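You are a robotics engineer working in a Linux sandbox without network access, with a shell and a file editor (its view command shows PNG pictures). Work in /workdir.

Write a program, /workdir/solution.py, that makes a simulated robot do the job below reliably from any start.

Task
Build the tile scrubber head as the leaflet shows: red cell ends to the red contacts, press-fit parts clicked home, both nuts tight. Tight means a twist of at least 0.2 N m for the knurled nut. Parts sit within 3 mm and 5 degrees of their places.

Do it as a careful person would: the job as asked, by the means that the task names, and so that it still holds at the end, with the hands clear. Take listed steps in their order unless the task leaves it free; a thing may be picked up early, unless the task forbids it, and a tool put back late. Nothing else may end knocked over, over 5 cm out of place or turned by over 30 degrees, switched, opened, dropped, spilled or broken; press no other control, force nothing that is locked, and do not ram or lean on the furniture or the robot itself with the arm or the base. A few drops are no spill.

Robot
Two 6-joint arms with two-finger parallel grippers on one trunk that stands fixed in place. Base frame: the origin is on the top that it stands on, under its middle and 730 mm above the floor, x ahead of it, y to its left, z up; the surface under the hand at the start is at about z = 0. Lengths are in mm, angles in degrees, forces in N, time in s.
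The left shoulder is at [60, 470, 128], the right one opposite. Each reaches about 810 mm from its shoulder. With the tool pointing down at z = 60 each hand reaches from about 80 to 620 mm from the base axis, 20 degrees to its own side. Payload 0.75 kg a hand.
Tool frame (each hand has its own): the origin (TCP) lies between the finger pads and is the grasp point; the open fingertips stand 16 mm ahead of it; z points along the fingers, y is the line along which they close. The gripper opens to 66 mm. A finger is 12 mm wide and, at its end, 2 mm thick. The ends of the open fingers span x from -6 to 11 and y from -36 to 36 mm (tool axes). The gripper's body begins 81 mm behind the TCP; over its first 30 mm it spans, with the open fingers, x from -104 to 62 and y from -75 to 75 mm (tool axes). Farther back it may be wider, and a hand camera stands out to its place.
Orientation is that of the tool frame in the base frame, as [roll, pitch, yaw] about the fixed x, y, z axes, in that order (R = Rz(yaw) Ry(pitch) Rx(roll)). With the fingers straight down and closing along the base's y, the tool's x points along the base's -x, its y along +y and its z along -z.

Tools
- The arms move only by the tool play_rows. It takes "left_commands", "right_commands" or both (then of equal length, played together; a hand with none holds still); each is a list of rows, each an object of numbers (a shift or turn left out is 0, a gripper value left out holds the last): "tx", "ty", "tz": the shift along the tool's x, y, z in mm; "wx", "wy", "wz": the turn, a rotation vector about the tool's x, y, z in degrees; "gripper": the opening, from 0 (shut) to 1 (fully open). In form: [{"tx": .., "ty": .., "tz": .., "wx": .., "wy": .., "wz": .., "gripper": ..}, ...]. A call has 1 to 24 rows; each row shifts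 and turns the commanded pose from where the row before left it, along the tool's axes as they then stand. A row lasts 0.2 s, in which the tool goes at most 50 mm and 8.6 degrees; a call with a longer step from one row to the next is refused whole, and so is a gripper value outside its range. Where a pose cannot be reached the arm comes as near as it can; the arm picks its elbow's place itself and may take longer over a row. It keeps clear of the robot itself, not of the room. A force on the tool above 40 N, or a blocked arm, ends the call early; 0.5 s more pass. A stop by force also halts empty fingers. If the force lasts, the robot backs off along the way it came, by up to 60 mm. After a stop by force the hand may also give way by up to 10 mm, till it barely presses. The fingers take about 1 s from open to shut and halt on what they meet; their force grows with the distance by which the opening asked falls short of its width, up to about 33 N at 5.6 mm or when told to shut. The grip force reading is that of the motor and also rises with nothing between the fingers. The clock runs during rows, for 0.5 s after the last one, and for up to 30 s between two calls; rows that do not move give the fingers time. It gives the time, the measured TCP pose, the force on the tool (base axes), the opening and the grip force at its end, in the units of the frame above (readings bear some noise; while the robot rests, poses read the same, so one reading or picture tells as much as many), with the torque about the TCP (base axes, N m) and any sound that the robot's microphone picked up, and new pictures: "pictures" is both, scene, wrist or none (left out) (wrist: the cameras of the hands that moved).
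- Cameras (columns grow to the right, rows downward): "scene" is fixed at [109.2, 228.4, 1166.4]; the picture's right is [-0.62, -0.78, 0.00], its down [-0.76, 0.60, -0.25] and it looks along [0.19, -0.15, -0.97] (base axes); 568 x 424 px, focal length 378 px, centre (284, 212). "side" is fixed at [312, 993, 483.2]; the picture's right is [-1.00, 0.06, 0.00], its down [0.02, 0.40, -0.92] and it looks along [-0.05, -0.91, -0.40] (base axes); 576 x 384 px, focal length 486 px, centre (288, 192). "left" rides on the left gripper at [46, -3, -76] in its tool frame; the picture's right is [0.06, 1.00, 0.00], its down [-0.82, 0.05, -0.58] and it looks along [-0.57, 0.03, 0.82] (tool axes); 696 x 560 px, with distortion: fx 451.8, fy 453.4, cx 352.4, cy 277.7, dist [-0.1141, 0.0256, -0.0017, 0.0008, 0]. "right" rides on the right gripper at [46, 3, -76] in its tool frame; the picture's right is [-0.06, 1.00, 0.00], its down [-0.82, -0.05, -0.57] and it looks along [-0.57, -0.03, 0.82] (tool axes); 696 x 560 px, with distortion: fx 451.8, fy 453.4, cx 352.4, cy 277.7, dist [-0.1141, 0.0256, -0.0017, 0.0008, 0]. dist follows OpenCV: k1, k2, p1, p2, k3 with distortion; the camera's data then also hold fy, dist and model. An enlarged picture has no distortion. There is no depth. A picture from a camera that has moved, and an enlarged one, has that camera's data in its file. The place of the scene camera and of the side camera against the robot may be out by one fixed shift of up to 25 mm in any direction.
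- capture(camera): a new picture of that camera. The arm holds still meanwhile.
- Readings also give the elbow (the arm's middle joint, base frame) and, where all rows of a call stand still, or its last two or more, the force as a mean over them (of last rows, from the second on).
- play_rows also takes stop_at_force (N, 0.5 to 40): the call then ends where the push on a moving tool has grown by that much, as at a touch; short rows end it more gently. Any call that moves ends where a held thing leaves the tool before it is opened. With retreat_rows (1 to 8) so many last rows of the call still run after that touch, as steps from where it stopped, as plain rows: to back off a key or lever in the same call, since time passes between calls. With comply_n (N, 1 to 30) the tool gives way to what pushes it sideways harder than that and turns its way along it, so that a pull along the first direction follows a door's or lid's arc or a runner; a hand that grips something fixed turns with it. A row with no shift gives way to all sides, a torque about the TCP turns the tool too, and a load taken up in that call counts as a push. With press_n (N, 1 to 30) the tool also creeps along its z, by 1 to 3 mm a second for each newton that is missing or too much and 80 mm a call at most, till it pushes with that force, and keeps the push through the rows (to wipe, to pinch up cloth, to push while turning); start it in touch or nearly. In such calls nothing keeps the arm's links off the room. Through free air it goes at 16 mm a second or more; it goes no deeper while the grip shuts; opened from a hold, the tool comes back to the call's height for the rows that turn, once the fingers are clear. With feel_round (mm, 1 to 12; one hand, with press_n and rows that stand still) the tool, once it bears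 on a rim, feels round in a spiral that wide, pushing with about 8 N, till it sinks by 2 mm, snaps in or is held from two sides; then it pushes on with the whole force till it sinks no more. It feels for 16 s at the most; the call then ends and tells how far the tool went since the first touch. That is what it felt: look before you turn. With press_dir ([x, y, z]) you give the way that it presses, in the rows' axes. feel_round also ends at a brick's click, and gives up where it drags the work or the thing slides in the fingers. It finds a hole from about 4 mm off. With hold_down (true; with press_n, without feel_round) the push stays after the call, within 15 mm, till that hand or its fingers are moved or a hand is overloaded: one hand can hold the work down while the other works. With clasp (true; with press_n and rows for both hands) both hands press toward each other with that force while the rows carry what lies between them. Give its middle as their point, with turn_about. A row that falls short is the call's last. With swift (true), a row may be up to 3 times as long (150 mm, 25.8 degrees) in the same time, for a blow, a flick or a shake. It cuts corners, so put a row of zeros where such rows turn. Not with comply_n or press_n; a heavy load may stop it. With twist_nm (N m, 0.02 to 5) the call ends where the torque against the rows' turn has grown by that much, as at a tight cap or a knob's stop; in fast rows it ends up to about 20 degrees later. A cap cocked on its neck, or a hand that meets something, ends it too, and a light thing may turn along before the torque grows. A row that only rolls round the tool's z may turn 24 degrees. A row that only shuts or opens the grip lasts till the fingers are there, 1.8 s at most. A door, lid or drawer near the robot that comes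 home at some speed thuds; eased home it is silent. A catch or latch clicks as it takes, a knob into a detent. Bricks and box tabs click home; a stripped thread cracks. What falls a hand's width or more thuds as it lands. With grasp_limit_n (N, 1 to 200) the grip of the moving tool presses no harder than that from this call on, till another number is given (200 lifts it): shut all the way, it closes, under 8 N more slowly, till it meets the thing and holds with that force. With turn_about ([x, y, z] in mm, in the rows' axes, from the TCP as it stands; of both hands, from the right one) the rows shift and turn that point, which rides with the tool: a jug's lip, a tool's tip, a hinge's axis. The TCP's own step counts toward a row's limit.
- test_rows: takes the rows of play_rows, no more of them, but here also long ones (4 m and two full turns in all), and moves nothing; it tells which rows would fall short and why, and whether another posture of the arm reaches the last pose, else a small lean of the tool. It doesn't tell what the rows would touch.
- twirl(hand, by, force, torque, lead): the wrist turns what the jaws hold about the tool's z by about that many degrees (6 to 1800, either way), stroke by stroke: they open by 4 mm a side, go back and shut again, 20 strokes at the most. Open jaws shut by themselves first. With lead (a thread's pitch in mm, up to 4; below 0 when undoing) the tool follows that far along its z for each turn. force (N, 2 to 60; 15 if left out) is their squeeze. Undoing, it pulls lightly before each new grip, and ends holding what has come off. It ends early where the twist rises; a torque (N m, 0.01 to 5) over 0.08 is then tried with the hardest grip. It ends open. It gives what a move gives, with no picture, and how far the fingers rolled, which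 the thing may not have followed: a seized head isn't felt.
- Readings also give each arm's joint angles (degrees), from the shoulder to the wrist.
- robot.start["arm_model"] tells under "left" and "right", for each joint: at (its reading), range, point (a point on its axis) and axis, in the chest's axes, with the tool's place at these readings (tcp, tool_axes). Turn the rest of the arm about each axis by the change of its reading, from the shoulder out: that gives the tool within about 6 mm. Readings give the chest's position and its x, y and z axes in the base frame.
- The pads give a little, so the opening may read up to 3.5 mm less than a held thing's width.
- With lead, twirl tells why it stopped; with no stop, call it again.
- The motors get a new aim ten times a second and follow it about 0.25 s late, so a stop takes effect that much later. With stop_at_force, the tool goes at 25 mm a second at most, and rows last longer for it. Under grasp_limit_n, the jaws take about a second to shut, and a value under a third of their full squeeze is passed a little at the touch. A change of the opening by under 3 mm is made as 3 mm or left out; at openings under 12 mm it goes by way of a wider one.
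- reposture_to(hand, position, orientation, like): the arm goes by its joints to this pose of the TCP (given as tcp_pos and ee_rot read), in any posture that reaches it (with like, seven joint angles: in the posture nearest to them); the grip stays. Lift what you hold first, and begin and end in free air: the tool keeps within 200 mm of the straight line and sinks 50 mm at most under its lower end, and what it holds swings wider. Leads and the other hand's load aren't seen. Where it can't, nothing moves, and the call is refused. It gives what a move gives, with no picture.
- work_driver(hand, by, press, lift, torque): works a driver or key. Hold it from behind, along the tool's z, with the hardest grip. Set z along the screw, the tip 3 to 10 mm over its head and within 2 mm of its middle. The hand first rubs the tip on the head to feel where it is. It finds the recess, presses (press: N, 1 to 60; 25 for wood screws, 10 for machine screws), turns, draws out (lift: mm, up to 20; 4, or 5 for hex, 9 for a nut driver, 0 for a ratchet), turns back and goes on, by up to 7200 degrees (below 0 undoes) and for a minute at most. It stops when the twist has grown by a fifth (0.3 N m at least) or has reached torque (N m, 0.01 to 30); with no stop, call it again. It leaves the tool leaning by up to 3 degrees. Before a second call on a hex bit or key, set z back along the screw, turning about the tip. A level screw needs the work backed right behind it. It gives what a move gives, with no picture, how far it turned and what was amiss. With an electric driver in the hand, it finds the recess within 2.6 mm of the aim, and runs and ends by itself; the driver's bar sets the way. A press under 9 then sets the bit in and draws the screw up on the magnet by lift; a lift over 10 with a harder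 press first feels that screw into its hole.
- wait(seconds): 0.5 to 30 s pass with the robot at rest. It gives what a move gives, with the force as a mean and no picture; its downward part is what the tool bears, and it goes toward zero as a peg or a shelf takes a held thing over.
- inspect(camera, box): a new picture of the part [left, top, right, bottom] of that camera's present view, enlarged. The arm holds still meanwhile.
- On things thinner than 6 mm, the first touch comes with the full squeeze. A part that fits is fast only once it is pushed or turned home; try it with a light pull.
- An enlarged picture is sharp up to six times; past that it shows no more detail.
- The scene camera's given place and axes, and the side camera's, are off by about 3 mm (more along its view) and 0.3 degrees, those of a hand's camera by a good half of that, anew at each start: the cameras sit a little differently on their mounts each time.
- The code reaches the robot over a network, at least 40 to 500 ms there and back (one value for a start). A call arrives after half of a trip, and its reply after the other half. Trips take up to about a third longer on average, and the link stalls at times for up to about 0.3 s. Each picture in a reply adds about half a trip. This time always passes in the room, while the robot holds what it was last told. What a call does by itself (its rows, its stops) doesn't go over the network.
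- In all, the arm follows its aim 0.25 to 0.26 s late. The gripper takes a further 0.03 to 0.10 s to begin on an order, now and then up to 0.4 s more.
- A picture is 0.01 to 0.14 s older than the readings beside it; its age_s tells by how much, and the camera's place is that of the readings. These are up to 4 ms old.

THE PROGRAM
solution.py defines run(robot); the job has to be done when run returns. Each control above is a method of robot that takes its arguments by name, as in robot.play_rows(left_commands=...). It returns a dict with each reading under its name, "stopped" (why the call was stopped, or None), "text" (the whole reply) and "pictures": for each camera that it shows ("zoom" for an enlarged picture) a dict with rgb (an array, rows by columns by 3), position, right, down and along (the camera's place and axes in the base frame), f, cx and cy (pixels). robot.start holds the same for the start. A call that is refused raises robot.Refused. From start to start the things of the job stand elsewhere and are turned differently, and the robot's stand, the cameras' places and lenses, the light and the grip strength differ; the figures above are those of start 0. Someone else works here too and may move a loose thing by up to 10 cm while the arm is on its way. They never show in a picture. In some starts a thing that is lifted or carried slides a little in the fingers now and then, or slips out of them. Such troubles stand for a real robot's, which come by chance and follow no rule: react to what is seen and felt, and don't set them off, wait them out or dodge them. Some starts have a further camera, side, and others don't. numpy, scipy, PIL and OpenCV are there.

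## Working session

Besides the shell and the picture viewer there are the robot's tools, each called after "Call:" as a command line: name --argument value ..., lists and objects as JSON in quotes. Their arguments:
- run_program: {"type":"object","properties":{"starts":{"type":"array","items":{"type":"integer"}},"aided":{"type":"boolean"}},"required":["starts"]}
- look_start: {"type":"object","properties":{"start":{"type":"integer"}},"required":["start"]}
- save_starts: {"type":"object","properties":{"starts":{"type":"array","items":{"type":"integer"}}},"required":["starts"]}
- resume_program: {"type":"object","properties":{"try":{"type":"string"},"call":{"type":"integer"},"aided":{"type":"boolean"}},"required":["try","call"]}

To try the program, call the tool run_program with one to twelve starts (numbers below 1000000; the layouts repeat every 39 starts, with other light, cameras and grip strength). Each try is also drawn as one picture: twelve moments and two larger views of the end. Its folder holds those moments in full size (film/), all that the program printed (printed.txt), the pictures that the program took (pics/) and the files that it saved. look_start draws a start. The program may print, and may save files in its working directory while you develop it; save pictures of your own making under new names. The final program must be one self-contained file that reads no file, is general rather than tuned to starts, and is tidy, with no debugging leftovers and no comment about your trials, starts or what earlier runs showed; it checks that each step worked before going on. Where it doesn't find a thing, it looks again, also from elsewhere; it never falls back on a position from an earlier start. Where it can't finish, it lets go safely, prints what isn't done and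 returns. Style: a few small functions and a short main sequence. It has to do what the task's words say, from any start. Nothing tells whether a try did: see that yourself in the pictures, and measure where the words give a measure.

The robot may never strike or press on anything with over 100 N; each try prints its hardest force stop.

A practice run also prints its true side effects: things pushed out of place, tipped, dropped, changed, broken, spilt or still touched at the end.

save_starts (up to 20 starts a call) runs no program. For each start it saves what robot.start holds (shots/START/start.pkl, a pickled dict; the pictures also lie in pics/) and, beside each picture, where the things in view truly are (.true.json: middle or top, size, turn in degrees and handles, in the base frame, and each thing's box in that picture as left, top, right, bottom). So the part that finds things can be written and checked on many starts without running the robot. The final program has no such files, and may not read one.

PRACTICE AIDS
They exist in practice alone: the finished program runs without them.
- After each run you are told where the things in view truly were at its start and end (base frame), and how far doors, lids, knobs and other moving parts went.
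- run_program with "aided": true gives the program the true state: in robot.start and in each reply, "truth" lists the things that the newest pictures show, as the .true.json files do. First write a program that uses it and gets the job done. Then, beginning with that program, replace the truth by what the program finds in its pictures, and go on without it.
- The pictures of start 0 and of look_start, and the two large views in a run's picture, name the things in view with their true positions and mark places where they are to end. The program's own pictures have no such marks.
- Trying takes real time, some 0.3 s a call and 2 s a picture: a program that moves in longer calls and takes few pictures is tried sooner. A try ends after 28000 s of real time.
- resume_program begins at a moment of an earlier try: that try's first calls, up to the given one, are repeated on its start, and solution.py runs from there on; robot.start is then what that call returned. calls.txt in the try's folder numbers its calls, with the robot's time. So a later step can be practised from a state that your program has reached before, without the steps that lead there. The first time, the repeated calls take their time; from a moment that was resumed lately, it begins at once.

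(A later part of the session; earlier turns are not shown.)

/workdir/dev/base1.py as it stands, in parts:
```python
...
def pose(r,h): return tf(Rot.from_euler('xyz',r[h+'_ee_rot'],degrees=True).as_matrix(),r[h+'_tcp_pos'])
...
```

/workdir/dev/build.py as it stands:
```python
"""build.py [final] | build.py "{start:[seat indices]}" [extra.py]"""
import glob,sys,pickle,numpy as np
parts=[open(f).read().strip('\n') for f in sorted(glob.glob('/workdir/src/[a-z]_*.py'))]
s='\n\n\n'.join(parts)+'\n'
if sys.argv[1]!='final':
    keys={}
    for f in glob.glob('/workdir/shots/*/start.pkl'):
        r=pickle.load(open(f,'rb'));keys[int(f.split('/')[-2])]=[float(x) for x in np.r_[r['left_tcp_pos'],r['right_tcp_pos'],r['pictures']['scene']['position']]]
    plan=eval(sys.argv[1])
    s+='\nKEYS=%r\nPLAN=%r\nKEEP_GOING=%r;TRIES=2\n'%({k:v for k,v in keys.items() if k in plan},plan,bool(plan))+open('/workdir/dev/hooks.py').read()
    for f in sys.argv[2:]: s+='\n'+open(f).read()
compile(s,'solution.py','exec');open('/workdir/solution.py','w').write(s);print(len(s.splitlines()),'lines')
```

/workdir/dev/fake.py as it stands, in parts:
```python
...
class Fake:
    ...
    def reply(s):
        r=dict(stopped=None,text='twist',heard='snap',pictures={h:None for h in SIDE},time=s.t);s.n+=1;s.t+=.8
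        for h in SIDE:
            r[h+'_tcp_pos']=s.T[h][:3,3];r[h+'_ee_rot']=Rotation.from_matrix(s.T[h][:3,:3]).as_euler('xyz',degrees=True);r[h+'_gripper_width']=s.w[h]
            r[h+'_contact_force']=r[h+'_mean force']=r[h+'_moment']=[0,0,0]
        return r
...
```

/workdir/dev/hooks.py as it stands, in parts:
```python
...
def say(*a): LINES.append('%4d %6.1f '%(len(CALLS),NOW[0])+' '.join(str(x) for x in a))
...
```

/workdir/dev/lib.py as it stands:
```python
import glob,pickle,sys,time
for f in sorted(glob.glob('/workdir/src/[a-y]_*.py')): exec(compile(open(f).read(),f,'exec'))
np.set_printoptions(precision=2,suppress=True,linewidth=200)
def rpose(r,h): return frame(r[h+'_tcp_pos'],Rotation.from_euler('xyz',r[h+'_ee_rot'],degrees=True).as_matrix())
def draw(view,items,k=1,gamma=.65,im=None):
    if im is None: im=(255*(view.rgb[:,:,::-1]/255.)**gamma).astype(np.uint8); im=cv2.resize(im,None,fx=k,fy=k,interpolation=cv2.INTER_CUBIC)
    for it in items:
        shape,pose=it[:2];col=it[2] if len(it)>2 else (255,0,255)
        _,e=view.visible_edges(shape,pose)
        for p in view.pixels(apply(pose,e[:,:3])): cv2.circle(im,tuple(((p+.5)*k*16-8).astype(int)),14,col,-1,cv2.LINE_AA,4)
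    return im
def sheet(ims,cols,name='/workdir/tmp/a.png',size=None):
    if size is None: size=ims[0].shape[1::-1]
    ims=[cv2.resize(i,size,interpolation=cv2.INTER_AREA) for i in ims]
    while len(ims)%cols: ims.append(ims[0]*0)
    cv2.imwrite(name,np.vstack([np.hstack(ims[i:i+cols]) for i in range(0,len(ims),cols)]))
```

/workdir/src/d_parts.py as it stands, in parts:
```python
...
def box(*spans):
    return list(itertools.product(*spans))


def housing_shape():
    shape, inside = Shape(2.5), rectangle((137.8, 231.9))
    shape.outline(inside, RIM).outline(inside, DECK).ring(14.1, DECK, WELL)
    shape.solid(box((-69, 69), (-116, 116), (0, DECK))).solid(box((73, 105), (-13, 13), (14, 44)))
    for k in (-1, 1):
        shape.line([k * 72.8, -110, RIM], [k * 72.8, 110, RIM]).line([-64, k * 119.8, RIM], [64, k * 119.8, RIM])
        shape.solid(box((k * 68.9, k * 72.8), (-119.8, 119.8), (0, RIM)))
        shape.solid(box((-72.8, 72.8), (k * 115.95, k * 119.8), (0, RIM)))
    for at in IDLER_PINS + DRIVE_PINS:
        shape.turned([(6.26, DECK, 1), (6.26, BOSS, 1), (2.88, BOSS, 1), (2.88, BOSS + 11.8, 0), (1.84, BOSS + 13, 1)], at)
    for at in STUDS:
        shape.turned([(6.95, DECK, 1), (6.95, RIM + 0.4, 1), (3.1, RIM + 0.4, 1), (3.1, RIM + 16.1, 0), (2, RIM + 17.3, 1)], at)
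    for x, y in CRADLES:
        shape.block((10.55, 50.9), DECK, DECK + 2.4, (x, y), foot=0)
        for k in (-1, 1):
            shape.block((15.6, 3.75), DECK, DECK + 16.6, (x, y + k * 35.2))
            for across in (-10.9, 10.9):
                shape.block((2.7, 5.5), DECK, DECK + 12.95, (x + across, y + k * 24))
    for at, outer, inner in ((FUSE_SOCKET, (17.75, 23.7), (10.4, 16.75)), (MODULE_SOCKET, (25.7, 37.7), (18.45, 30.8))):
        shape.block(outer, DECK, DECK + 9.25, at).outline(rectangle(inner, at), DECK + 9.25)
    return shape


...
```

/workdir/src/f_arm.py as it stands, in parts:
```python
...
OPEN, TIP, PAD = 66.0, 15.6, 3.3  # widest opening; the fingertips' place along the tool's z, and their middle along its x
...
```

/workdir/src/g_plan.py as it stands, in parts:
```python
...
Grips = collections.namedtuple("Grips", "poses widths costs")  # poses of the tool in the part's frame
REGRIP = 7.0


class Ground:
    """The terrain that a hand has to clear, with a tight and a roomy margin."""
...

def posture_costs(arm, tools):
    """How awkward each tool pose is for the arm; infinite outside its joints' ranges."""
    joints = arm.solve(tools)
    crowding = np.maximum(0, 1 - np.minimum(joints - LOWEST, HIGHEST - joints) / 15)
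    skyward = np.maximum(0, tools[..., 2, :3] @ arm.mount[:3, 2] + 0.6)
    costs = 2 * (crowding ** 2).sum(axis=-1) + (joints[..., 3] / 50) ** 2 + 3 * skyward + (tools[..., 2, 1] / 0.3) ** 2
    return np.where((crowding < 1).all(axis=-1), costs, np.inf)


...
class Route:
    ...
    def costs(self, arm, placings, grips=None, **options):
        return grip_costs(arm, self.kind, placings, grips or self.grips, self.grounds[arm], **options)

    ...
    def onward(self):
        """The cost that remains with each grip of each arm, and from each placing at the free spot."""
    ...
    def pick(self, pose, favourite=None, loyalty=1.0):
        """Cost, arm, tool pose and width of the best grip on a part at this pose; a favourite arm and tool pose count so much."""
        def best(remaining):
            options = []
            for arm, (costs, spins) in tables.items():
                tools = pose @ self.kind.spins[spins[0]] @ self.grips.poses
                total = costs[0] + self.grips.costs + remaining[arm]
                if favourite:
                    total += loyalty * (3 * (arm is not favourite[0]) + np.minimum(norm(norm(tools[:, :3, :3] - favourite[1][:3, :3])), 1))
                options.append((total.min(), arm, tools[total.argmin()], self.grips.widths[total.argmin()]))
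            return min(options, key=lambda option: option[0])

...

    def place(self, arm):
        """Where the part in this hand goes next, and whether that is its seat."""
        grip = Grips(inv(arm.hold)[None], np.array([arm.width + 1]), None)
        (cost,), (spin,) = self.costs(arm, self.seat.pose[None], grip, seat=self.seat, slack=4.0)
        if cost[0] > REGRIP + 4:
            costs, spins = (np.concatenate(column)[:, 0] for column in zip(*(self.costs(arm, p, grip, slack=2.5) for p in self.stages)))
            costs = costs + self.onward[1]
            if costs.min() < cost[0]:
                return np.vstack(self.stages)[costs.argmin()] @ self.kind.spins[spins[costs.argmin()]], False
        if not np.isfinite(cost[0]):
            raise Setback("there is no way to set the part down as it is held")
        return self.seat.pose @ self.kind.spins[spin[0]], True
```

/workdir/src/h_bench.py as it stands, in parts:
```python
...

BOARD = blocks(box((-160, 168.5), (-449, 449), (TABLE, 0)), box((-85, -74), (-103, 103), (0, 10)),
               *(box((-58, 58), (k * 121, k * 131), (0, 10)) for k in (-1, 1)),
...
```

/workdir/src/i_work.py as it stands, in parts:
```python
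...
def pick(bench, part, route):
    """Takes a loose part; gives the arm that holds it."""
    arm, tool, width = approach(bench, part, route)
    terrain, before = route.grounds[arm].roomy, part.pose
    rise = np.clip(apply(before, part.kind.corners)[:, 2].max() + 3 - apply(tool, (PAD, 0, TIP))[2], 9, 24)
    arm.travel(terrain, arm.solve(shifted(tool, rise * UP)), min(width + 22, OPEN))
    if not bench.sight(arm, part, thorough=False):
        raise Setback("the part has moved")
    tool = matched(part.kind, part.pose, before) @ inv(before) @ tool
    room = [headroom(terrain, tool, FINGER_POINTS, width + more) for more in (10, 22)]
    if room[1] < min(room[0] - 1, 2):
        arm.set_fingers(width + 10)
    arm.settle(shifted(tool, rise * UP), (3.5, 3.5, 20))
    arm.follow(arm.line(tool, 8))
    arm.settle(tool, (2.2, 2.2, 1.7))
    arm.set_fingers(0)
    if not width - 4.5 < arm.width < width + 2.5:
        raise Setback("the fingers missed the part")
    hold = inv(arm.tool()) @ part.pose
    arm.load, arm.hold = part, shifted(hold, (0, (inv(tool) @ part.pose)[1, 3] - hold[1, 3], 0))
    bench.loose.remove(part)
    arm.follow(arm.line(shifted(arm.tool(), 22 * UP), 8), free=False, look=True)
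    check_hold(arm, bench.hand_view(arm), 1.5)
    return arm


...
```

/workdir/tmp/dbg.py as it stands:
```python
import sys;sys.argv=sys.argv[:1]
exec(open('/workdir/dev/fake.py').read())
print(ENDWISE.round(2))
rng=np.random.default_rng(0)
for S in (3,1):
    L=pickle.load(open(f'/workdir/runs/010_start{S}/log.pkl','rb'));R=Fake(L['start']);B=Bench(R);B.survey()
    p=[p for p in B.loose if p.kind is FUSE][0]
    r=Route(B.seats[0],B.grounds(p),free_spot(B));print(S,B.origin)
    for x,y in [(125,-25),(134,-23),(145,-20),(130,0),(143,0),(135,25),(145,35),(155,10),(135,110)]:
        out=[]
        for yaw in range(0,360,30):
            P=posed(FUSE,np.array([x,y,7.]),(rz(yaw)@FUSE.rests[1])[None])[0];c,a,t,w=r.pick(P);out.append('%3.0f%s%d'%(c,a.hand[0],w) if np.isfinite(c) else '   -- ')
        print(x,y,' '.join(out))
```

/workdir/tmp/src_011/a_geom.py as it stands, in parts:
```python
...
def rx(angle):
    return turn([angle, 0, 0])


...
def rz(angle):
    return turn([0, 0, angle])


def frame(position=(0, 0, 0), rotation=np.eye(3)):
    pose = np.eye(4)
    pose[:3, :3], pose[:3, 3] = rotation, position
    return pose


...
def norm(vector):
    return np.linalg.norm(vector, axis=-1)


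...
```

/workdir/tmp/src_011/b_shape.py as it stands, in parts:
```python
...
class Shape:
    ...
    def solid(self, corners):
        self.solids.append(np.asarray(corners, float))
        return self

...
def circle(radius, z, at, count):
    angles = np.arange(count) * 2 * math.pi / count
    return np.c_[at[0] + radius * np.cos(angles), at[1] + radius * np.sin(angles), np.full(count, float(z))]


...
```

View /workdir/tmp/a.png

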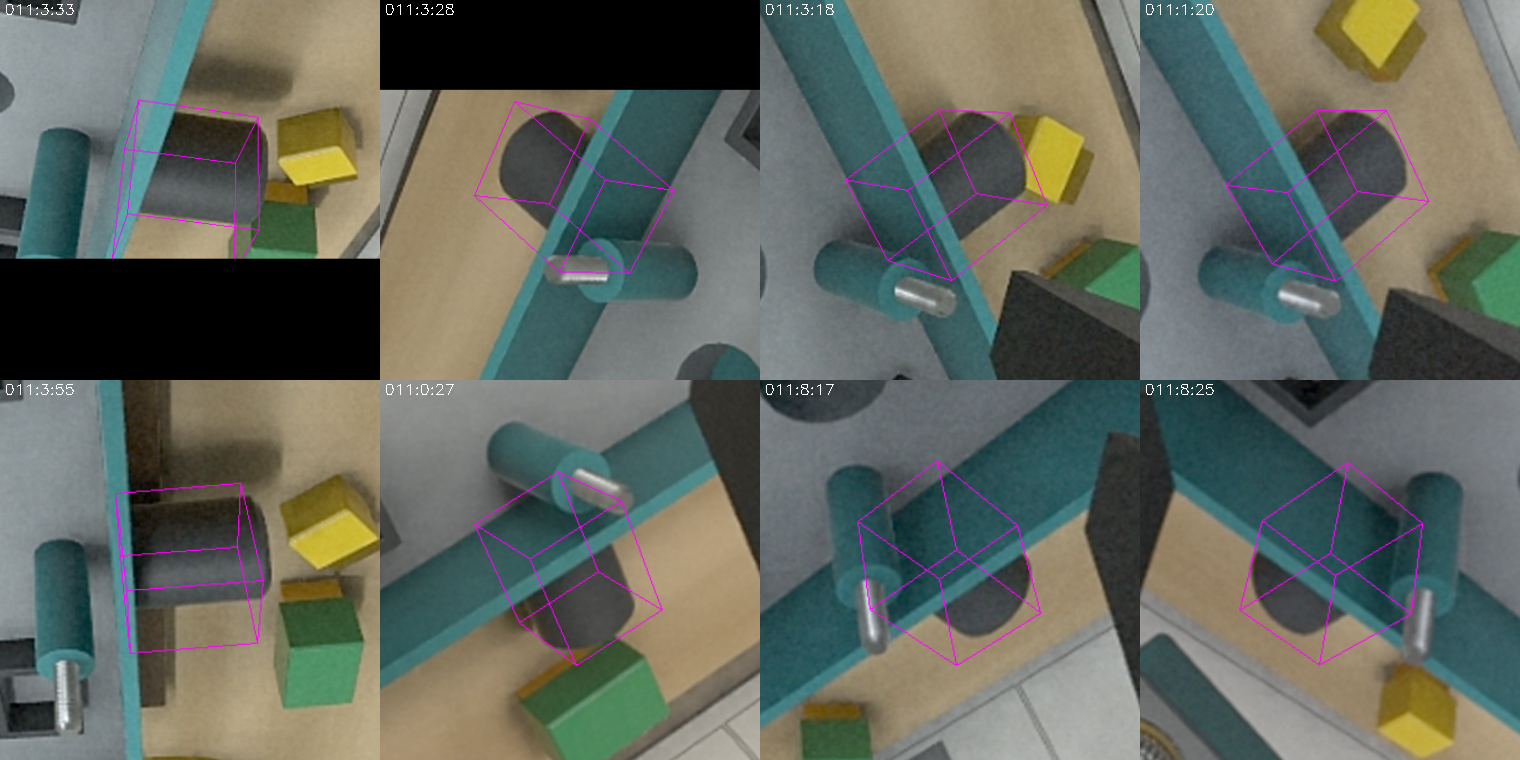

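```bash
cd /workdir && grep -n "def circle" -A4 src/b_shape.py && python3 - <<'E'
p='src/d_parts.py';s=open(p).read()
s=s.replace(".solid(box((73, 105), (-13, 13), (14, 44)))",".solid(np.vstack([circle(13, x, (29.5, 0), 12)[:, ::-1] for x in (73, 107.5)]))")
open(p,'w').write(s)
p='src/h_bench.py';s=open(p).read()
s=s.replace("box((-85, -74), (-103, 103), (0, 10)),","*(box((k * 74, k * 85), (-103, 103), (0, 10)) for k in (-1, 1)),")
open(p,'w').write(s)
p='src/g_plan.py';s=open(p).read()
s=s.replace('''def posture_costs(''','''def slanted(grips):
    """Each grip with each of the slants, for a part that lies where no square grip reaches it."""
    poses = (grips.poses[:, None] @ SLANTS).reshape(-1, 4, 4)
    amiss = norm(norm(SLANTS[:, :3, :3] - np.eye(3)))
    return Grips(poses, np.repeat(grips.widths, len(SLANTS)), (grips.costs[:, None] + 12 * amiss).ravel())


def posture_costs(''')
s=s.replace('''REGRIP = 7.0
''','''REGRIP = 7.0
SLANTS = np.array([frame((PAD, 0, TIP - 5 - 0.1 * abs(roll)), rx(roll) @ rz(spin)) @ frame((-PAD, 0, 5 - TIP))
                   for roll in range(-20, 21, 10) for spin in range(-20, 21, 10)])
''')
a=s.index('        def best(remaining):');b=s.index('    def place(')
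s=s[:a]+'''        def best(grips, remaining, slack=0.0):
            options = []
            for arm in self.grounds:
                (costs,), (spins,) = self.costs(arm, pose[None], grips, slack=slack)
                tools = pose @ self.kind.spins[spins] @ grips.poses
                total = costs + grips.costs + np.repeat(remaining[arm], len(costs) // len(remaining[arm]))
                if favourite:
                    total += loyalty * (3 * (arm is not favourite[0]) + np.minimum(norm(norm(tools[:, :3, :3] - favourite[1][:3, :3])), 1))
                options.append((total.min(), arm, tools[total.argmin()], grips.widths[total.argmin()]))
            return min(options, key=lambda option: option[0])

        choice = best(self.grips, self.final)
        if choice[0] > REGRIP + 5:
            choice = best(self.grips, self.onward[0])
        return choice if np.isfinite(choice[0]) else best(slanted(self.grips), self.onward[0], 1.0)

'''+s[b:]
open(p,'w').write(s)
p='src/i_work.py';s=open(p).read()
s=s.replace("width - 4.5 < arm.width < width + 2.5","width - 4.5 < arm.width < width + 7")
open(p,'w').write(s)
E
sed -i "s/out.append('%3.0f%s%d'%(c,a.hand\[0\],w)/out.append('%3.0f%s%d'%(c,a.hand[0],w)+'*'*int(abs(T:=(inv(t)@P)[1,:3]).max()<.999)/; s/^print(ENDWISE.*//; s/for x,y in \[(125,-25)/t0=time.time()\n    for x,y in [(125,-25)/" tmp/dbg.py; echo "    print(time.time()-t0)" >> tmp/dbg.py; OMP_NUM_THREADS=1 python3 tmp/dbg.py 2>&1 | cut -c1-250 | head -50
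```

```text
134:def circle(radius, z, at, count):
135-    angles = np.arange(count) * 2 * math.pi / count
136-    return np.c_[at[0] + radius * np.cos(angles), at[1] + radius * np.sin(angles), np.full(count, float(z))]
137-
138-
3 [396.9    1.46  17.  ]
125 -25  31r26  41r26*  36r20*  32r20  39r20*  38r20*  32r26  42r26*  29r20*  22r20  37r20*  39r26*
134 -23  34r26*  35r20*  31r20  34r20*  37r20*  38r26*  34r26  40r26*  31r20  24r20*  36r20*  37r26*
145 -20  35r26*  34r20*  31r20  34r20*  36r26*  31r26  34r20*  34r20*  30r20  25r20*  37r20*  35r26*
130 0  35r20*  38l20*  38l20*    --   40l26*  40r20*  37r20*  40l20*  40r26*  37r26*  39r20*  38r20*
143 0  35r20*  38r20*  38l26*  35l20*  37l20*  37l20*  34r20*  38r20*  27r20*  35r20*  39l20*  37l20*
135 25  33l20*  35l26*  36l20*  33l20  30l20  33l20*  34l26*  35l20*  36l20*  34l20*  31l20  35l20*
145 35  33l20  30l26  32l26  32l20*  28l20  30l20  32l20  36l26*  35l20*  33l26  30l20  31l20
155 10  37l20*  33l26  36l26*  35l20*  31l20  33l20*  35l20*  40l20*  26r20*  26r20*  31l20  40l20*
135 110  27l20  28l20  29l26  27l20  27l20  27l20  27l20  27l20  30l20*  27l20  28l20  28l20
39.66754102706909
1 [395.5  -41.87  17.  ]
125 -25  26r26  29r26*  31r20*  26r20  27r20*  28r20*  26r26  29r26*  27r20*  24r20  28r20*  31r20*
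134 -23  26r20  29r20*  26r20  25r20  27r20*  28r20*  26r20  29r26*  26r20  24r20  28r20*  29r20*
145 -20  25r20  27r20  25r20  28r20*  28r26  26r26  25r20  26r20  24r20  28r26  31r20*  28r26
130 0  25r20  31r20*  35r26*  30r26*  35r26*  34r20*  28r20  36r26*  33r26*  28r26  31r20*  30r20*
143 0  26r20  25r20  31r20*  30r26*  32r26*  32r20*  25r20  30r20*  25r20*  27r26  32r26*  31r20*
135 25  29r20*  29r20*  27r20  34l20*  31r26*  30r26  30r20*  29r20*  34r20*  31r26*  31r26*  34r20*
145 35  33r20*  31l26  27r20  34l20*  29l20  32l20*  32r20*  30r20*  28r20  33r26*  29l20  35r20*
155 10  29r20*  26r20  28r20  29r20*  27r26  31r26  20r20  25r20  28r20  24r20*  32r26*  33r20*
135 110  27l20  28l26  28l26  27l20  26l20  26l20  26l20  36l26  29l20*  26l26  29l20  31l20
33.179807901382446
```

```bash
cd /workdir && cat > dev/exp4.py <<'E'
_tighten=tighten
def tighten(arm):
    r=_tighten(arm);say('TEXT',arm.reply['stopped'])
    if START[0]==1 and not EXP:
        EXP.append(1)
        arm.roll(-150-arm.side*arm.aim[5],24,36)
        for k in range(14): arm.roll(2 if k<8 else 6,1 if k<8 else 2,0)
    elif START[0]==0:
        arm.roll(-150-arm.side*arm.aim[5],24,36)
        arm.roll(30,1.5,0,twist_nm=0.33)
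    return r
EXP=[]
E
OMP_NUM_THREADS=1 python3 dev/fake.py 6 2>&1 | cut -c1-150 | head -12; python3 dev/build.py "{3:[0,1],0:[10,11,12],1:[10,11,12],13:[2,3,4],9:[2,5,6,7],7:[8,9,10,13,15,17],8:[8,9,10,14,16,18],6:[0,3,5],2:[5,6,11]}" dev/exp4.py
```

```text
START 6
  pick fuse tilt 90 at [142.  -6.   7.]: right w20 tooltilt 25 inhand 104 q [43. 56. 38.  3. 61. 44.] cost 35.8
     -> stage tilt 90 tooltilt 25 [ 80.  31.  89. -17.  38.  89.] t=52 cpu 3
  pick fuse tilt 90 at [-212.   60.  -10.]: left w20 tooltilt 45 inhand 45 q [  55.   41.   80.   35.   89. -135.] cost 18.9
     -> stage tilt 0 tooltilt 45 [ 91.  16. 124. -72.  40. -61.] t=78 cpu 4
  pick fuse tilt 0 at [-212.   60.   -4.]: left w14 tooltilt 0 inhand 0 q [ 73.  23.  97.   0.  59. -47.] cost 0.0
     -> seat tooltilt 0 [ 45.  43.  54.   0.  83. 135.] t=99 cpu 4
  pick control module tilt 0 at [129. -70.  13.]: right w34 tooltilt 15 inhand 15 q [  44.   52.   43.  -11.   74. -134.] cost 1.8
     -> seat tooltilt 15 [  52.   38.   63.  -13.   70. -125.] t=136 cpu 5
  SETBACK motor the part is nowhere to be seen
  pick cell tilt 90 at [-123.   60.   13.]: left w18 tooltilt 0 inhand 90 q [ 62.  28.  87.   0.  65. -28.] cost 1.5
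     -> seat tooltilt 0 [ 55.  35.  69.   0.  76. -35.] t=218 cpu 6
1898 lines
```

Call:
run_program --starts '[3,0,1,13,9,7,8,6,2]' --aided true

```text
start 3: the program ran to its end; ended at 311 s after 115 calls; force stops 0; side effects: none; picture: runs/012_start3/film.png
truly, at the start (base frame, mm): sole plate middle [247.0, 332.0, 29.0], turned -100.0 degrees; idler gear middle [455.0, 340.0, 25.0], turned -90.0 degrees; drive gear middle [458.0, 180.0, 42.0], turned -90.0 degrees; driving disc middle [325.0, -210.0, 25.0], turned -90.0 degrees; brush ring middle [475.0, -210.0, 32.0], turned -90.0 degrees; idler gear middle [450.0, 447.0, 25.0], turned -136.0 degrees; drive gear middle [458.0, 263.0, 42.0], turned -90.0 degrees; driving disc middle [348.0, -357.0, 25.0], turned 0.0 degrees; brush ring middle [507.0, -349.0, 32.0], turned -113.0 degrees; motor middle [544.0, 339.0, 31.0], turned 155.0 degrees; pinion middle [547.0, 378.0, 25.0], turned 5.0 degrees; control module middle [525.0, -65.0, 30.0], turned -90.0 degrees; fuse middle [529.0, -18.0, 24.0], turned -144.0 degrees; battery cell middle [272.0, 65.0, 30.0], turned -90.0 degrees; knurled nut middle [289.0, 156.0, 24.0], turned 56.0 degrees; brush lock middle [532.0, 185.0, 25.0], turned -90.0 degrees
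truly, at the end (base frame, mm): sole plate middle [247.0, 332.0, 29.0], turned -100.0 degrees; idler gear middle [455.0, 340.0, 25.0], turned -90.0 degrees; drive gear middle [458.0, 180.0, 42.0], turned -90.0 degrees; driving disc middle [325.0, -210.0, 25.0], turned -90.0 degrees; brush ring middle [475.0, -210.0, 32.0], turned -90.0 degrees; idler gear middle [450.0, 447.0, 25.0], turned -136.0 degrees; drive gear middle [458.0, 263.0, 42.0], turned -90.0 degrees; driving disc middle [348.0, -357.0, 25.0], turned 0.0 degrees; brush ring middle [507.0, -349.0, 32.0], turned -113.0 degrees; motor middle [543.0, 337.0, 31.0], turned -131.0 degrees; pinion middle [547.0, 378.0, 25.0], turned 5.0 degrees; control module middle [438.0, -49.0, 57.0], turned -90.0 degrees; fuse middle [438.0, 84.0, 57.0], turned -90.0 degrees; battery cell middle [272.0, 65.0, 30.0], turned -90.0 degrees; knurled nut middle [289.0, 156.0, 24.0], turned 56.0 degrees; brush lock middle [532.0, 185.0, 25.0], turned -90.0 degrees

start 0: the program ran to its end; ended at 484 s after 172 calls; force stops 1, the hardest at 40 N; side effects: none; picture: runs/012_start0/film.png
truly, at the start (base frame, mm): sole plate middle [266.0, 377.0, 29.0], turned 83.0 degrees; idler gear middle [455.0, 340.0, 25.0], turned -90.0 degrees; drive gear middle [458.0, 180.0, 42.0], turned -90.0 degrees; driving disc middle [325.0, -210.0, 25.0], turned -90.0 degrees; brush ring middle [475.0, -210.0, 32.0], turned -90.0 degrees; idler gear middle [533.0, 254.0, 25.0], turned 176.0 degrees; drive gear middle [458.0, 263.0, 42.0], turned -90.0 degrees; driving disc middle [231.0, -373.0, 24.0], turned -7.0 degrees; brush ring middle [513.0, -366.0, 32.0], turned 145.0 degrees; motor middle [531.0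, 352.0, 31.0], turned -170.0 degrees; pinion middle [507.0, 436.0, 25.0], turned -136.0 degrees; control module middle [536.0, 1.0, 30.0], turned 92.0 degrees; fuse middle [506.0, 177.0, 24.0], turned -62.0 degrees; battery cell middle [272.0, 65.0, 30.0], turned -90.0 degrees; knurled nut middle [393.0, 439.0, 24.0], turned 100.0 degrees; brush lock middle [376.0, 193.0, 25.0], turned -137.0 degrees
truly, at the end (base frame, mm): sole plate middle [265.0, 377.0, 29.0], turned 83.0 degrees; idler gear middle [454.0, 340.0, 25.0], turned -90.0 degrees; drive gear middle [457.0, 180.0, 42.0], turned -90.0 degrees; driving disc middle [324.0, -210.0, 25.0], turned -90.0 degrees; brush ring middle [474.0, -210.0, 32.0], turned -90.0 degrees; idler gear middle [532.0, 254.0, 25.0], turned 176.0 degrees; drive gear middle [457.0, 263.0, 42.0], turned -90.0 degrees; driving disc middle [230.0, -373.0, 24.0], turned -7.0 degrees; brush ring middle [513.0, -366.0, 32.0], turned 145.0 degrees; motor middle [530.0, 352.0, 31.0], turned -170.0 degrees; pinion middle [506.0, 436.0, 25.0], turned -136.0 degrees; control module middle [535.0, 1.0, 30.0], turned 92.0 degrees; fuse middle [505.0, 177.0, 24.0], turned -62.0 degrees; battery cell middle [272.0, 65.0, 30.0], turned -90.0 degrees; knurled nut middle [451.0, 5.0, 88.0], turned 27.0 degrees; brush lock middle [375.0, 193.0, 25.0], turned -137.0 degrees

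start 1: the program ran to its end; ended at 504 s after 196 calls; force stops 1, the hardest at 40 N; side effects: none; picture: runs/012_start1/film.png
truly, at the start (base frame, mm): sole plate middle [266.0, 326.0, 29.0], turned 60.0 degrees; idler gear middle [455.0, 269.0, 25.0], turned -91.0 degrees; drive gear middle [458.0, 130.0, 42.0], turned -90.0 degrees; driving disc middle [352.0, -261.0, 25.0], turned -179.0 degrees; brush ring middle [475.0, -260.0, 32.0], turned -90.0 degrees; idler gear middle [430.0, 388.0, 25.0], turned 51.0 degrees; drive gear middle [458.0, 213.0, 42.0], turned -90.0 degrees; driving disc middle [242.0, -448.0, 25.0], turned 111.0 degrees; brush ring middle [499.0, -502.0, 30.0], turned 129.0 degrees; motor middle [525.0, 290.0, 40.0], turned -90.0 degrees; pinion middle [514.0, 380.0, 25.0], turned 48.0 degrees; control module middle [525.0, -115.0, 30.0], turned -90.0 degrees; fuse middle [531.0, -27.0, 24.0], turned -163.0 degrees; battery cell middle [272.0, 15.0, 30.0], turned -90.0 degrees; knurled nut middle [182.0, 96.0, 7.0], turned -171.0 degrees; brush lock middle [532.0, 135.0, 25.0], turned -90.0 degrees
truly, at the end (base frame, mm): sole plate middle [266.0, 326.0, 29.0], turned 60.0 degrees; idler gear middle [455.0, 269.0, 25.0], turned -91.0 degrees; drive gear middle [458.0, 130.0, 42.0], turned -90.0 degrees; driving disc middle [352.0, -261.0, 25.0], turned -179.0 degrees; brush ring middle [475.0, -260.0, 32.0], turned -90.0 degrees; idler gear middle [430.0, 388.0, 25.0], turned 51.0 degrees; drive gear middle [458.0, 213.0, 42.0], turned -90.0 degrees; driving disc middle [242.0, -448.0, 25.0], turned 111.0 degrees; brush ring middle [499.0, -503.0, 30.0], turned 129.0 degrees; motor middle [525.0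, 290.0, 40.0], turned -90.0 degrees; pinion middle [514.0, 380.0, 25.0], turned 48.0 degrees; control module middle [525.0, -115.0, 30.0], turned -90.0 degrees; fuse middle [531.0, -27.0, 24.0], turned -163.0 degrees; battery cell middle [272.0, 15.0, 30.0], turned -90.0 degrees; knurled nut middle [340.0, -44.0, 87.0], turned -68.0 degrees; brush lock middle [532.0, 135.0, 25.0], turned -90.0 degrees

start 13: the program ran to its end; ended at 299 s after 111 calls; force stops 0; side effects: sc cell is still touched; picture: runs/012_start13/film.png
truly, at the start (base frame, mm): sole plate middle [285.0, 260.0, 29.0], turned -90.0 degrees; idler gear middle [405.0, 290.0, 25.0], turned -90.0 degrees; drive gear middle [408.0, 130.0, 42.0], turned -90.0 degrees; driving disc middle [195.0, -261.0, 25.0], turned 18.0 degrees; brush ring middle [425.0, -260.0, 32.0], turned -90.0 degrees; idler gear middle [486.0, 350.0, 25.0], turned 102.0 degrees; drive gear middle [408.0, 213.0, 42.0], turned -90.0 degrees; driving disc middle [252.0, -430.0, 25.0], turned -31.0 degrees; brush ring middle [433.0, -504.0, 30.0], turned 73.0 degrees; motor middle [435.0, 362.0, 31.0], turned 135.0 degrees; pinion middle [453.0, 414.0, 8.0], turned -142.0 degrees; control module middle [475.0, -115.0, 30.0], turned -90.0 degrees; fuse middle [489.0, 86.0, 24.0], turned 75.0 degrees; battery cell middle [222.0, 15.0, 30.0], turned -90.0 degrees; knurled nut middle [215.0, 92.0, 24.0], turned -90.0 degrees; brush lock middle [482.0, 135.0, 25.0], turned -90.0 degrees
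truly, at the end (base frame, mm): sole plate middle [285.0, 260.0, 29.0], turned -90.0 degrees; idler gear middle [405.0, 290.0, 25.0], turned -90.0 degrees; drive gear middle [408.0, 130.0, 42.0], turned -90.0 degrees; driving disc middle [195.0, -261.0, 25.0], turned 18.0 degrees; brush ring middle [425.0, -260.0, 32.0], turned -90.0 degrees; idler gear middle [486.0, 350.0, 25.0], turned 102.0 degrees; drive gear middle [408.0, 213.0, 42.0], turned -90.0 degrees; driving disc middle [252.0, -430.0, 25.0], turned -31.0 degrees; brush ring middle [433.0, -504.0, 29.0], turned 73.0 degrees; motor middle [226.0, -35.0, 31.0], turned 135.0 degrees; pinion middle [453.0, 414.0, 8.0], turned -142.0 degrees; control module middle [475.0, -115.0, 30.0], turned -90.0 degrees; fuse middle [489.0, 86.0, 24.0], turned 75.0 degrees; battery cell middle [31.0, -207.0, 232.0], turned 11.0 degrees; knurled nut middle [215.0, 92.0, 24.0], turned -90.0 degrees; brush lock middle [482.0, 135.0, 25.0], turned -90.0 degrees
Stopped: the part does not go into its seat. Not fitted: fuse, control module, motor, cell, cell, idler gear, idler gear, pinion, drive gear, drive gear, sole plate, knurled nut, knurled nut, driving disc, driving disc, brush ring, brush ring, brush lock, brush lock

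start 9: the program ran to its end; ended at 354 s after 139 calls; force stops 2, the hardest at 46 N; side effects: none; picture: runs/012_start9/film.png
truly, at the start (base frame, mm): sole plate middle [323.0, 346.0, 29.0], turned -99.0 degrees; idler gear middle [455.0, 340.0, 25.0], turned -90.0 degrees; drive gear middle [458.0, 180.0, 42.0], turned -90.0 degrees; driving disc middle [325.0, -210.0, 25.0], turned -90.0 degrees; brush ring middle [475.0, -210.0, 32.0], turned -90.0 degrees; idler gear middle [470.0, 435.0, 25.0], turned 156.0 degrees; drive gear middle [458.0, 263.0, 42.0], turned -90.0 degrees; driving disc middle [264.0, -376.0, 25.0], turned -16.0 degrees; brush ring middle [481.0, -443.0, 32.0], turned 61.0 degrees; motor middle [543.0, 365.0, 31.0], turned -7.0 degrees; pinion middle [474.0, 387.0, 25.0], turned -15.0 degrees; control module middle [538.0, 15.0, 30.0], turned -39.0 degrees; fuse middle [525.0, 75.0, 30.0], turned -90.0 degrees; battery cell middle [272.0, 65.0, 30.0], turned -90.0 degrees; knurled nut middle [265.0, 142.0, 24.0], turned -90.0 degrees; brush lock middle [532.0, 185.0, 25.0], turned -90.0 degrees
truly, at the end (base frame, mm): sole plate middle [323.0, 346.0, 29.0], turned -99.0 degrees; idler gear middle [394.0, 24.0, 67.0], turned -122.0 degrees; drive gear middle [458.0, 180.0, 42.0], turned -90.0 degrees; driving disc middle [325.0, -210.0, 25.0], turned -90.0 degrees; brush ring middle [475.0, -210.0, 32.0], turned -90.0 degrees; idler gear middle [394.0, -12.0, 67.0], turned 90.0 degrees; drive gear middle [458.0, 263.0, 42.0], turned -90.0 degrees; driving disc middle [264.0, -376.0, 25.0], turned -16.0 degrees; brush ring middle [481.0, -443.0, 32.0], turned 61.0 degrees; motor middle [544.0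, 367.0, 31.0], turned 85.0 degrees; pinion middle [421.0, 30.0, 31.0], turned -22.0 degrees; control module middle [538.0, 15.0, 30.0], turned -39.0 degrees; fuse middle [525.0, 75.0, 30.0], turned -90.0 degrees; battery cell middle [272.0, 65.0, 30.0], turned -90.0 degrees; knurled nut middle [265.0, 142.0, 24.0], turned -90.0 degrees; brush lock middle [532.0, 185.0, 25.0], turned -90.0 degrees

start 7: the program ran to its end; ended at 211 s after 70 calls; force stops 0; side effects: sc drive is still touched; picture: runs/012_start7/film.png
truly, at the start (base frame, mm): sole plate middle [253.0, 317.0, 29.0], turned -164.0 degrees; idler gear middle [315.0, 138.0, 25.0], turned 15.0 degrees; drive gear middle [455.0, 145.0, 42.0], turned 72.0 degrees; driving disc middle [325.0, -260.0, 25.0], turned -90.0 degrees; brush ring middle [475.0, -260.0, 32.0], turned -90.0 degrees; idler gear middle [455.0, 358.0, 25.0], turned -90.0 degrees; drive gear middle [543.0, 425.0, 34.0], turned -171.0 degrees; driving disc middle [261.0, -440.0, 25.0], turned -22.0 degrees; brush ring middle [530.0, -413.0, 32.0], turned 77.0 degrees; motor middle [499.0, 281.0, 31.0], turned -126.0 degrees; pinion middle [413.0, 376.0, 25.0], turned -13.0 degrees; control module middle [535.0, -96.0, 30.0], turned -173.0 degrees; fuse middle [525.0, 25.0, 30.0], turned -90.0 degrees; battery cell middle [272.0, 15.0, 30.0], turned -90.0 degrees; knurled nut middle [222.0, 137.0, 13.0], turned -90.0 degrees; brush lock middle [532.0, 135.0, 25.0], turned -90.0 degrees
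truly, at the end (base frame, mm): sole plate middle [253.0, 317.0, 29.0], turned -164.0 degrees; idler gear middle [315.0, 138.0, 25.0], turned 15.0 degrees; drive gear middle [394.0, 16.0, 84.0], turned 145.0 degrees; driving disc middle [325.0, -260.0, 25.0], turned -90.0 degrees; brush ring middle [475.0, -260.0, 32.0], turned -90.0 degrees; idler gear middle [455.0, 358.0, 25.0], turned -90.0 degrees; drive gear middle [23.0, 199.0, 221.0], turned 88.0 degrees; driving disc middle [261.0, -440.0, 25.0], turned -22.0 degrees; brush ring middle [530.0, -413.0, 32.0], turned 77.0 degrees; motor middle [498.0, 279.0, 31.0], turned -122.0 degrees; pinion middle [413.0, 376.0, 25.0], turned -13.0 degrees; control module middle [535.0, -96.0, 30.0], turned -173.0 degrees; fuse middle [525.0, 25.0, 30.0], turned -90.0 degrees; battery cell middle [272.0, 15.0, 30.0], turned -90.0 degrees; knurled nut middle [222.0, 137.0, 13.0], turned -90.0 degrees; brush lock middle [532.0, 135.0, 25.0], turned -90.0 degrees
Stopped: the part does not go home. Not fitted: control module, motor, cell, cell, idler gear, idler gear, pinion, drive gear, drive gear, sole plate, knurled nut, knurled nut, driving disc, driving disc, brush ring, brush ring, brush lock, brush lock

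start 8: the program ran to its end; ended at 332 s after 155 calls; force stops 0; side effects: none; picture: runs/012_start8/film.png
truly, at the start (base frame, mm): sole plate middle [269.0, 325.0, 29.0], turned 54.0 degrees; idler gear middle [481.0, 333.0, 25.0], turned 37.0 degrees; drive gear middle [458.0, 180.0, 42.0], turned -90.0 degrees; driving disc middle [325.0, -210.0, 25.0], turned -90.0 degrees; brush ring middle [475.0, -210.0, 32.0], turned -90.0 degrees; idler gear middle [514.0, 443.0, 25.0], turned 161.0 degrees; drive gear middle [458.0, 263.0, 42.0], turned -90.0 degrees; driving disc middle [226.0, -377.0, 23.0], turned -74.0 degrees; brush ring middle [429.0, -455.0, 29.0], turned -84.0 degrees; motor middle [543.0, 355.0, 31.0], turned -152.0 degrees; pinion middle [453.0, 402.0, 25.0], turned -33.0 degrees; control module middle [540.0, -88.0, 30.0], turned -49.0 degrees; fuse middle [525.0, 75.0, 30.0], turned -90.0 degrees; battery cell middle [272.0, 65.0, 30.0], turned -90.0 degrees; knurled nut middle [255.0, 144.0, 24.0], turned -104.0 degrees; brush lock middle [532.0, 185.0, 25.0], turned -90.0 degrees
truly, at the end (base frame, mm): sole plate middle [269.0, 325.0, 29.0], turned 54.0 degrees; idler gear middle [481.0, 333.0, 25.0], turned 37.0 degrees; drive gear middle [395.0, 65.0, 84.0], turned 0.0 degrees; driving disc middle [396.0, -56.0, 75.0], turned 109.0 degrees; brush ring middle [397.0, -56.0, 86.0], turned -28.0 degrees; idler gear middle [514.0, 443.0, 25.0], turned 161.0 degrees; drive gear middle [397.0, -57.0, 85.0], turned -139.0 degrees; driving disc middle [226.0, -377.0, 23.0], turned -74.0 degrees; brush ring middle [429.0, -455.0, 29.0], turned -84.0 degrees; motor middle [543.0, 355.0, 31.0], turned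 -152.0 degrees; pinion middle [453.0, 402.0, 25.0], turned -33.0 degrees; control module middle [540.0, -88.0, 30.0], turned -49.0 degrees; fuse middle [525.0, 75.0, 30.0], turned -90.0 degrees; battery cell middle [272.0, 65.0, 30.0], turned -90.0 degrees; knurled nut middle [255.0, 144.0, 24.0], turned -104.0 degrees; brush lock middle [532.0, 185.0, 25.0], turned -90.0 degrees

start 6: the program ran to its end; ended at 271 s after 100 calls; force stops 0; side effects: none; picture: runs/012_start6/film.png
truly, at the start (base frame, mm): sole plate middle [245.0, 327.0, 29.0], turned 89.0 degrees; idler gear middle [532.0, 465.0, 18.0], turned -114.0 degrees; drive gear middle [458.0, 180.0, 42.0], turned -90.0 degrees; driving disc middle [325.0, -210.0, 25.0], turned -90.0 degrees; brush ring middle [475.0, -210.0, 32.0], turned -90.0 degrees; idler gear middle [474.0, 414.0, 25.0], turned 25.0 degrees; drive gear middle [473.0, 338.0, 42.0], turned -78.0 degrees; driving disc middle [240.0, -391.0, 25.0], turned 47.0 degrees; brush ring middle [528.0, -365.0, 32.0], turned 62.0 degrees; motor middle [389.0, 571.0, 14.0], turned 104.0 degrees; pinion middle [453.0, 271.0, 25.0], turned 139.0 degrees; control module middle [525.0, -65.0, 30.0], turned -90.0 degrees; fuse middle [538.0, -1.0, 24.0], turned 85.0 degrees; battery cell middle [272.0, 65.0, 30.0], turned -90.0 degrees; knurled nut middle [287.0, 161.0, 24.0], turned 99.0 degrees; brush lock middle [532.0, 185.0, 25.0], turned -90.0 degrees
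truly, at the end (base frame, mm): sole plate middle [245.0, 327.0, 29.0], turned 89.0 degrees; idler gear middle [532.0, 465.0, 18.0], turned -113.0 degrees; drive gear middle [458.0, 180.0, 42.0], turned -90.0 degrees; driving disc middle [325.0, -210.0, 25.0], turned -90.0 degrees; brush ring middle [475.0, -210.0, 32.0], turned -90.0 degrees; idler gear middle [474.0, 414.0, 25.0], turned 25.0 degrees; drive gear middle [473.0, 338.0, 42.0], turned -78.0 degrees; driving disc middle [240.0, -391.0, 25.0], turned 47.0 degrees; brush ring middle [528.0, -365.0, 32.0], turned 62.0 degrees; motor middle [389.0, 571.0, 14.0], turned 104.0 degrees; pinion middle [453.0, 271.0, 25.0], turned 139.0 degrees; control module middle [525.0, -65.0, 30.0], turned -90.0 degrees; fuse middle [439.0, 84.0, 57.0], turned 90.0 degrees; battery cell middle [352.0, 61.0, 56.0], turned -90.0 degrees; knurled nut middle [287.0, 161.0, 24.0], turned 99.0 degrees; brush lock middle [532.0, 185.0, 25.0], turned -90.0 degrees

start 2: the program ran to its end; ended at 448 s after 153 calls; force stops 0; side effects: none; picture: runs/012_start2/film.png
truly, at the start (base frame, mm): sole plate middle [335.0, 310.0, 29.0], turned -90.0 degrees; idler gear middle [223.0, 292.0, 17.0], turned 156.0 degrees; drive gear middle [458.0, 180.0, 42.0], turned -90.0 degrees; driving disc middle [325.0, -210.0, 25.0], turned -90.0 degrees; brush ring middle [475.0, -210.0, 32.0], turned -90.0 degrees; idler gear middle [456.0, 463.0, 19.0], turned -105.0 degrees; drive gear middle [468.0, 276.0, 42.0], turned 83.0 degrees; driving disc middle [325.0, -355.0, 25.0], turned -90.0 degrees; brush ring middle [486.0, -438.0, 32.0], turned -35.0 degrees; motor middle [514.0, 498.0, 14.0], turned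 120.0 degrees; pinion middle [496.0, 387.0, 25.0], turned 20.0 degrees; control module middle [540.0, 19.0, 30.0], turned -8.0 degrees; fuse middle [321.0, 162.0, 24.0], turned -49.0 degrees; battery cell middle [272.0, 65.0, 30.0], turned -90.0 degrees; knurled nut middle [220.0, 48.0, 12.0], turned 89.0 degrees; brush lock middle [532.0, 185.0, 25.0], turned -90.0 degrees
truly, at the end (base frame, mm): sole plate middle [335.0, 310.0, 29.0], turned -90.0 degrees; idler gear middle [394.0, -13.0, 67.0], turned -74.0 degrees; drive gear middle [458.0, 180.0, 42.0], turned -90.0 degrees; driving disc middle [325.0, -210.0, 25.0], turned -90.0 degrees; brush ring middle [475.0, -210.0, 32.0], turned -90.0 degrees; idler gear middle [395.0, 22.0, 67.0], turned 103.0 degrees; drive gear middle [468.0, 276.0, 42.0], turned 83.0 degrees; driving disc middle [325.0, -355.0, 25.0], turned -90.0 degrees; brush ring middle [486.0, -438.0, 32.0], turned -35.0 degrees; motor middle [514.0, 498.0, 14.0], turned 120.0 degrees; pinion middle [496.0, 387.0, 25.0], turned 20.0 degrees; control module middle [540.0, 19.0, 30.0], turned -9.0 degrees; fuse middle [321.0, 162.0, 24.0], turned -49.0 degrees; battery cell middle [272.0, 65.0, 30.0], turned -90.0 degrees; knurled nut middle [339.0, 5.0, 88.0], turned 62.0 degrees; brush lock middle [532.0, 185.0, 25.0], turned -90.0 degrees
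```

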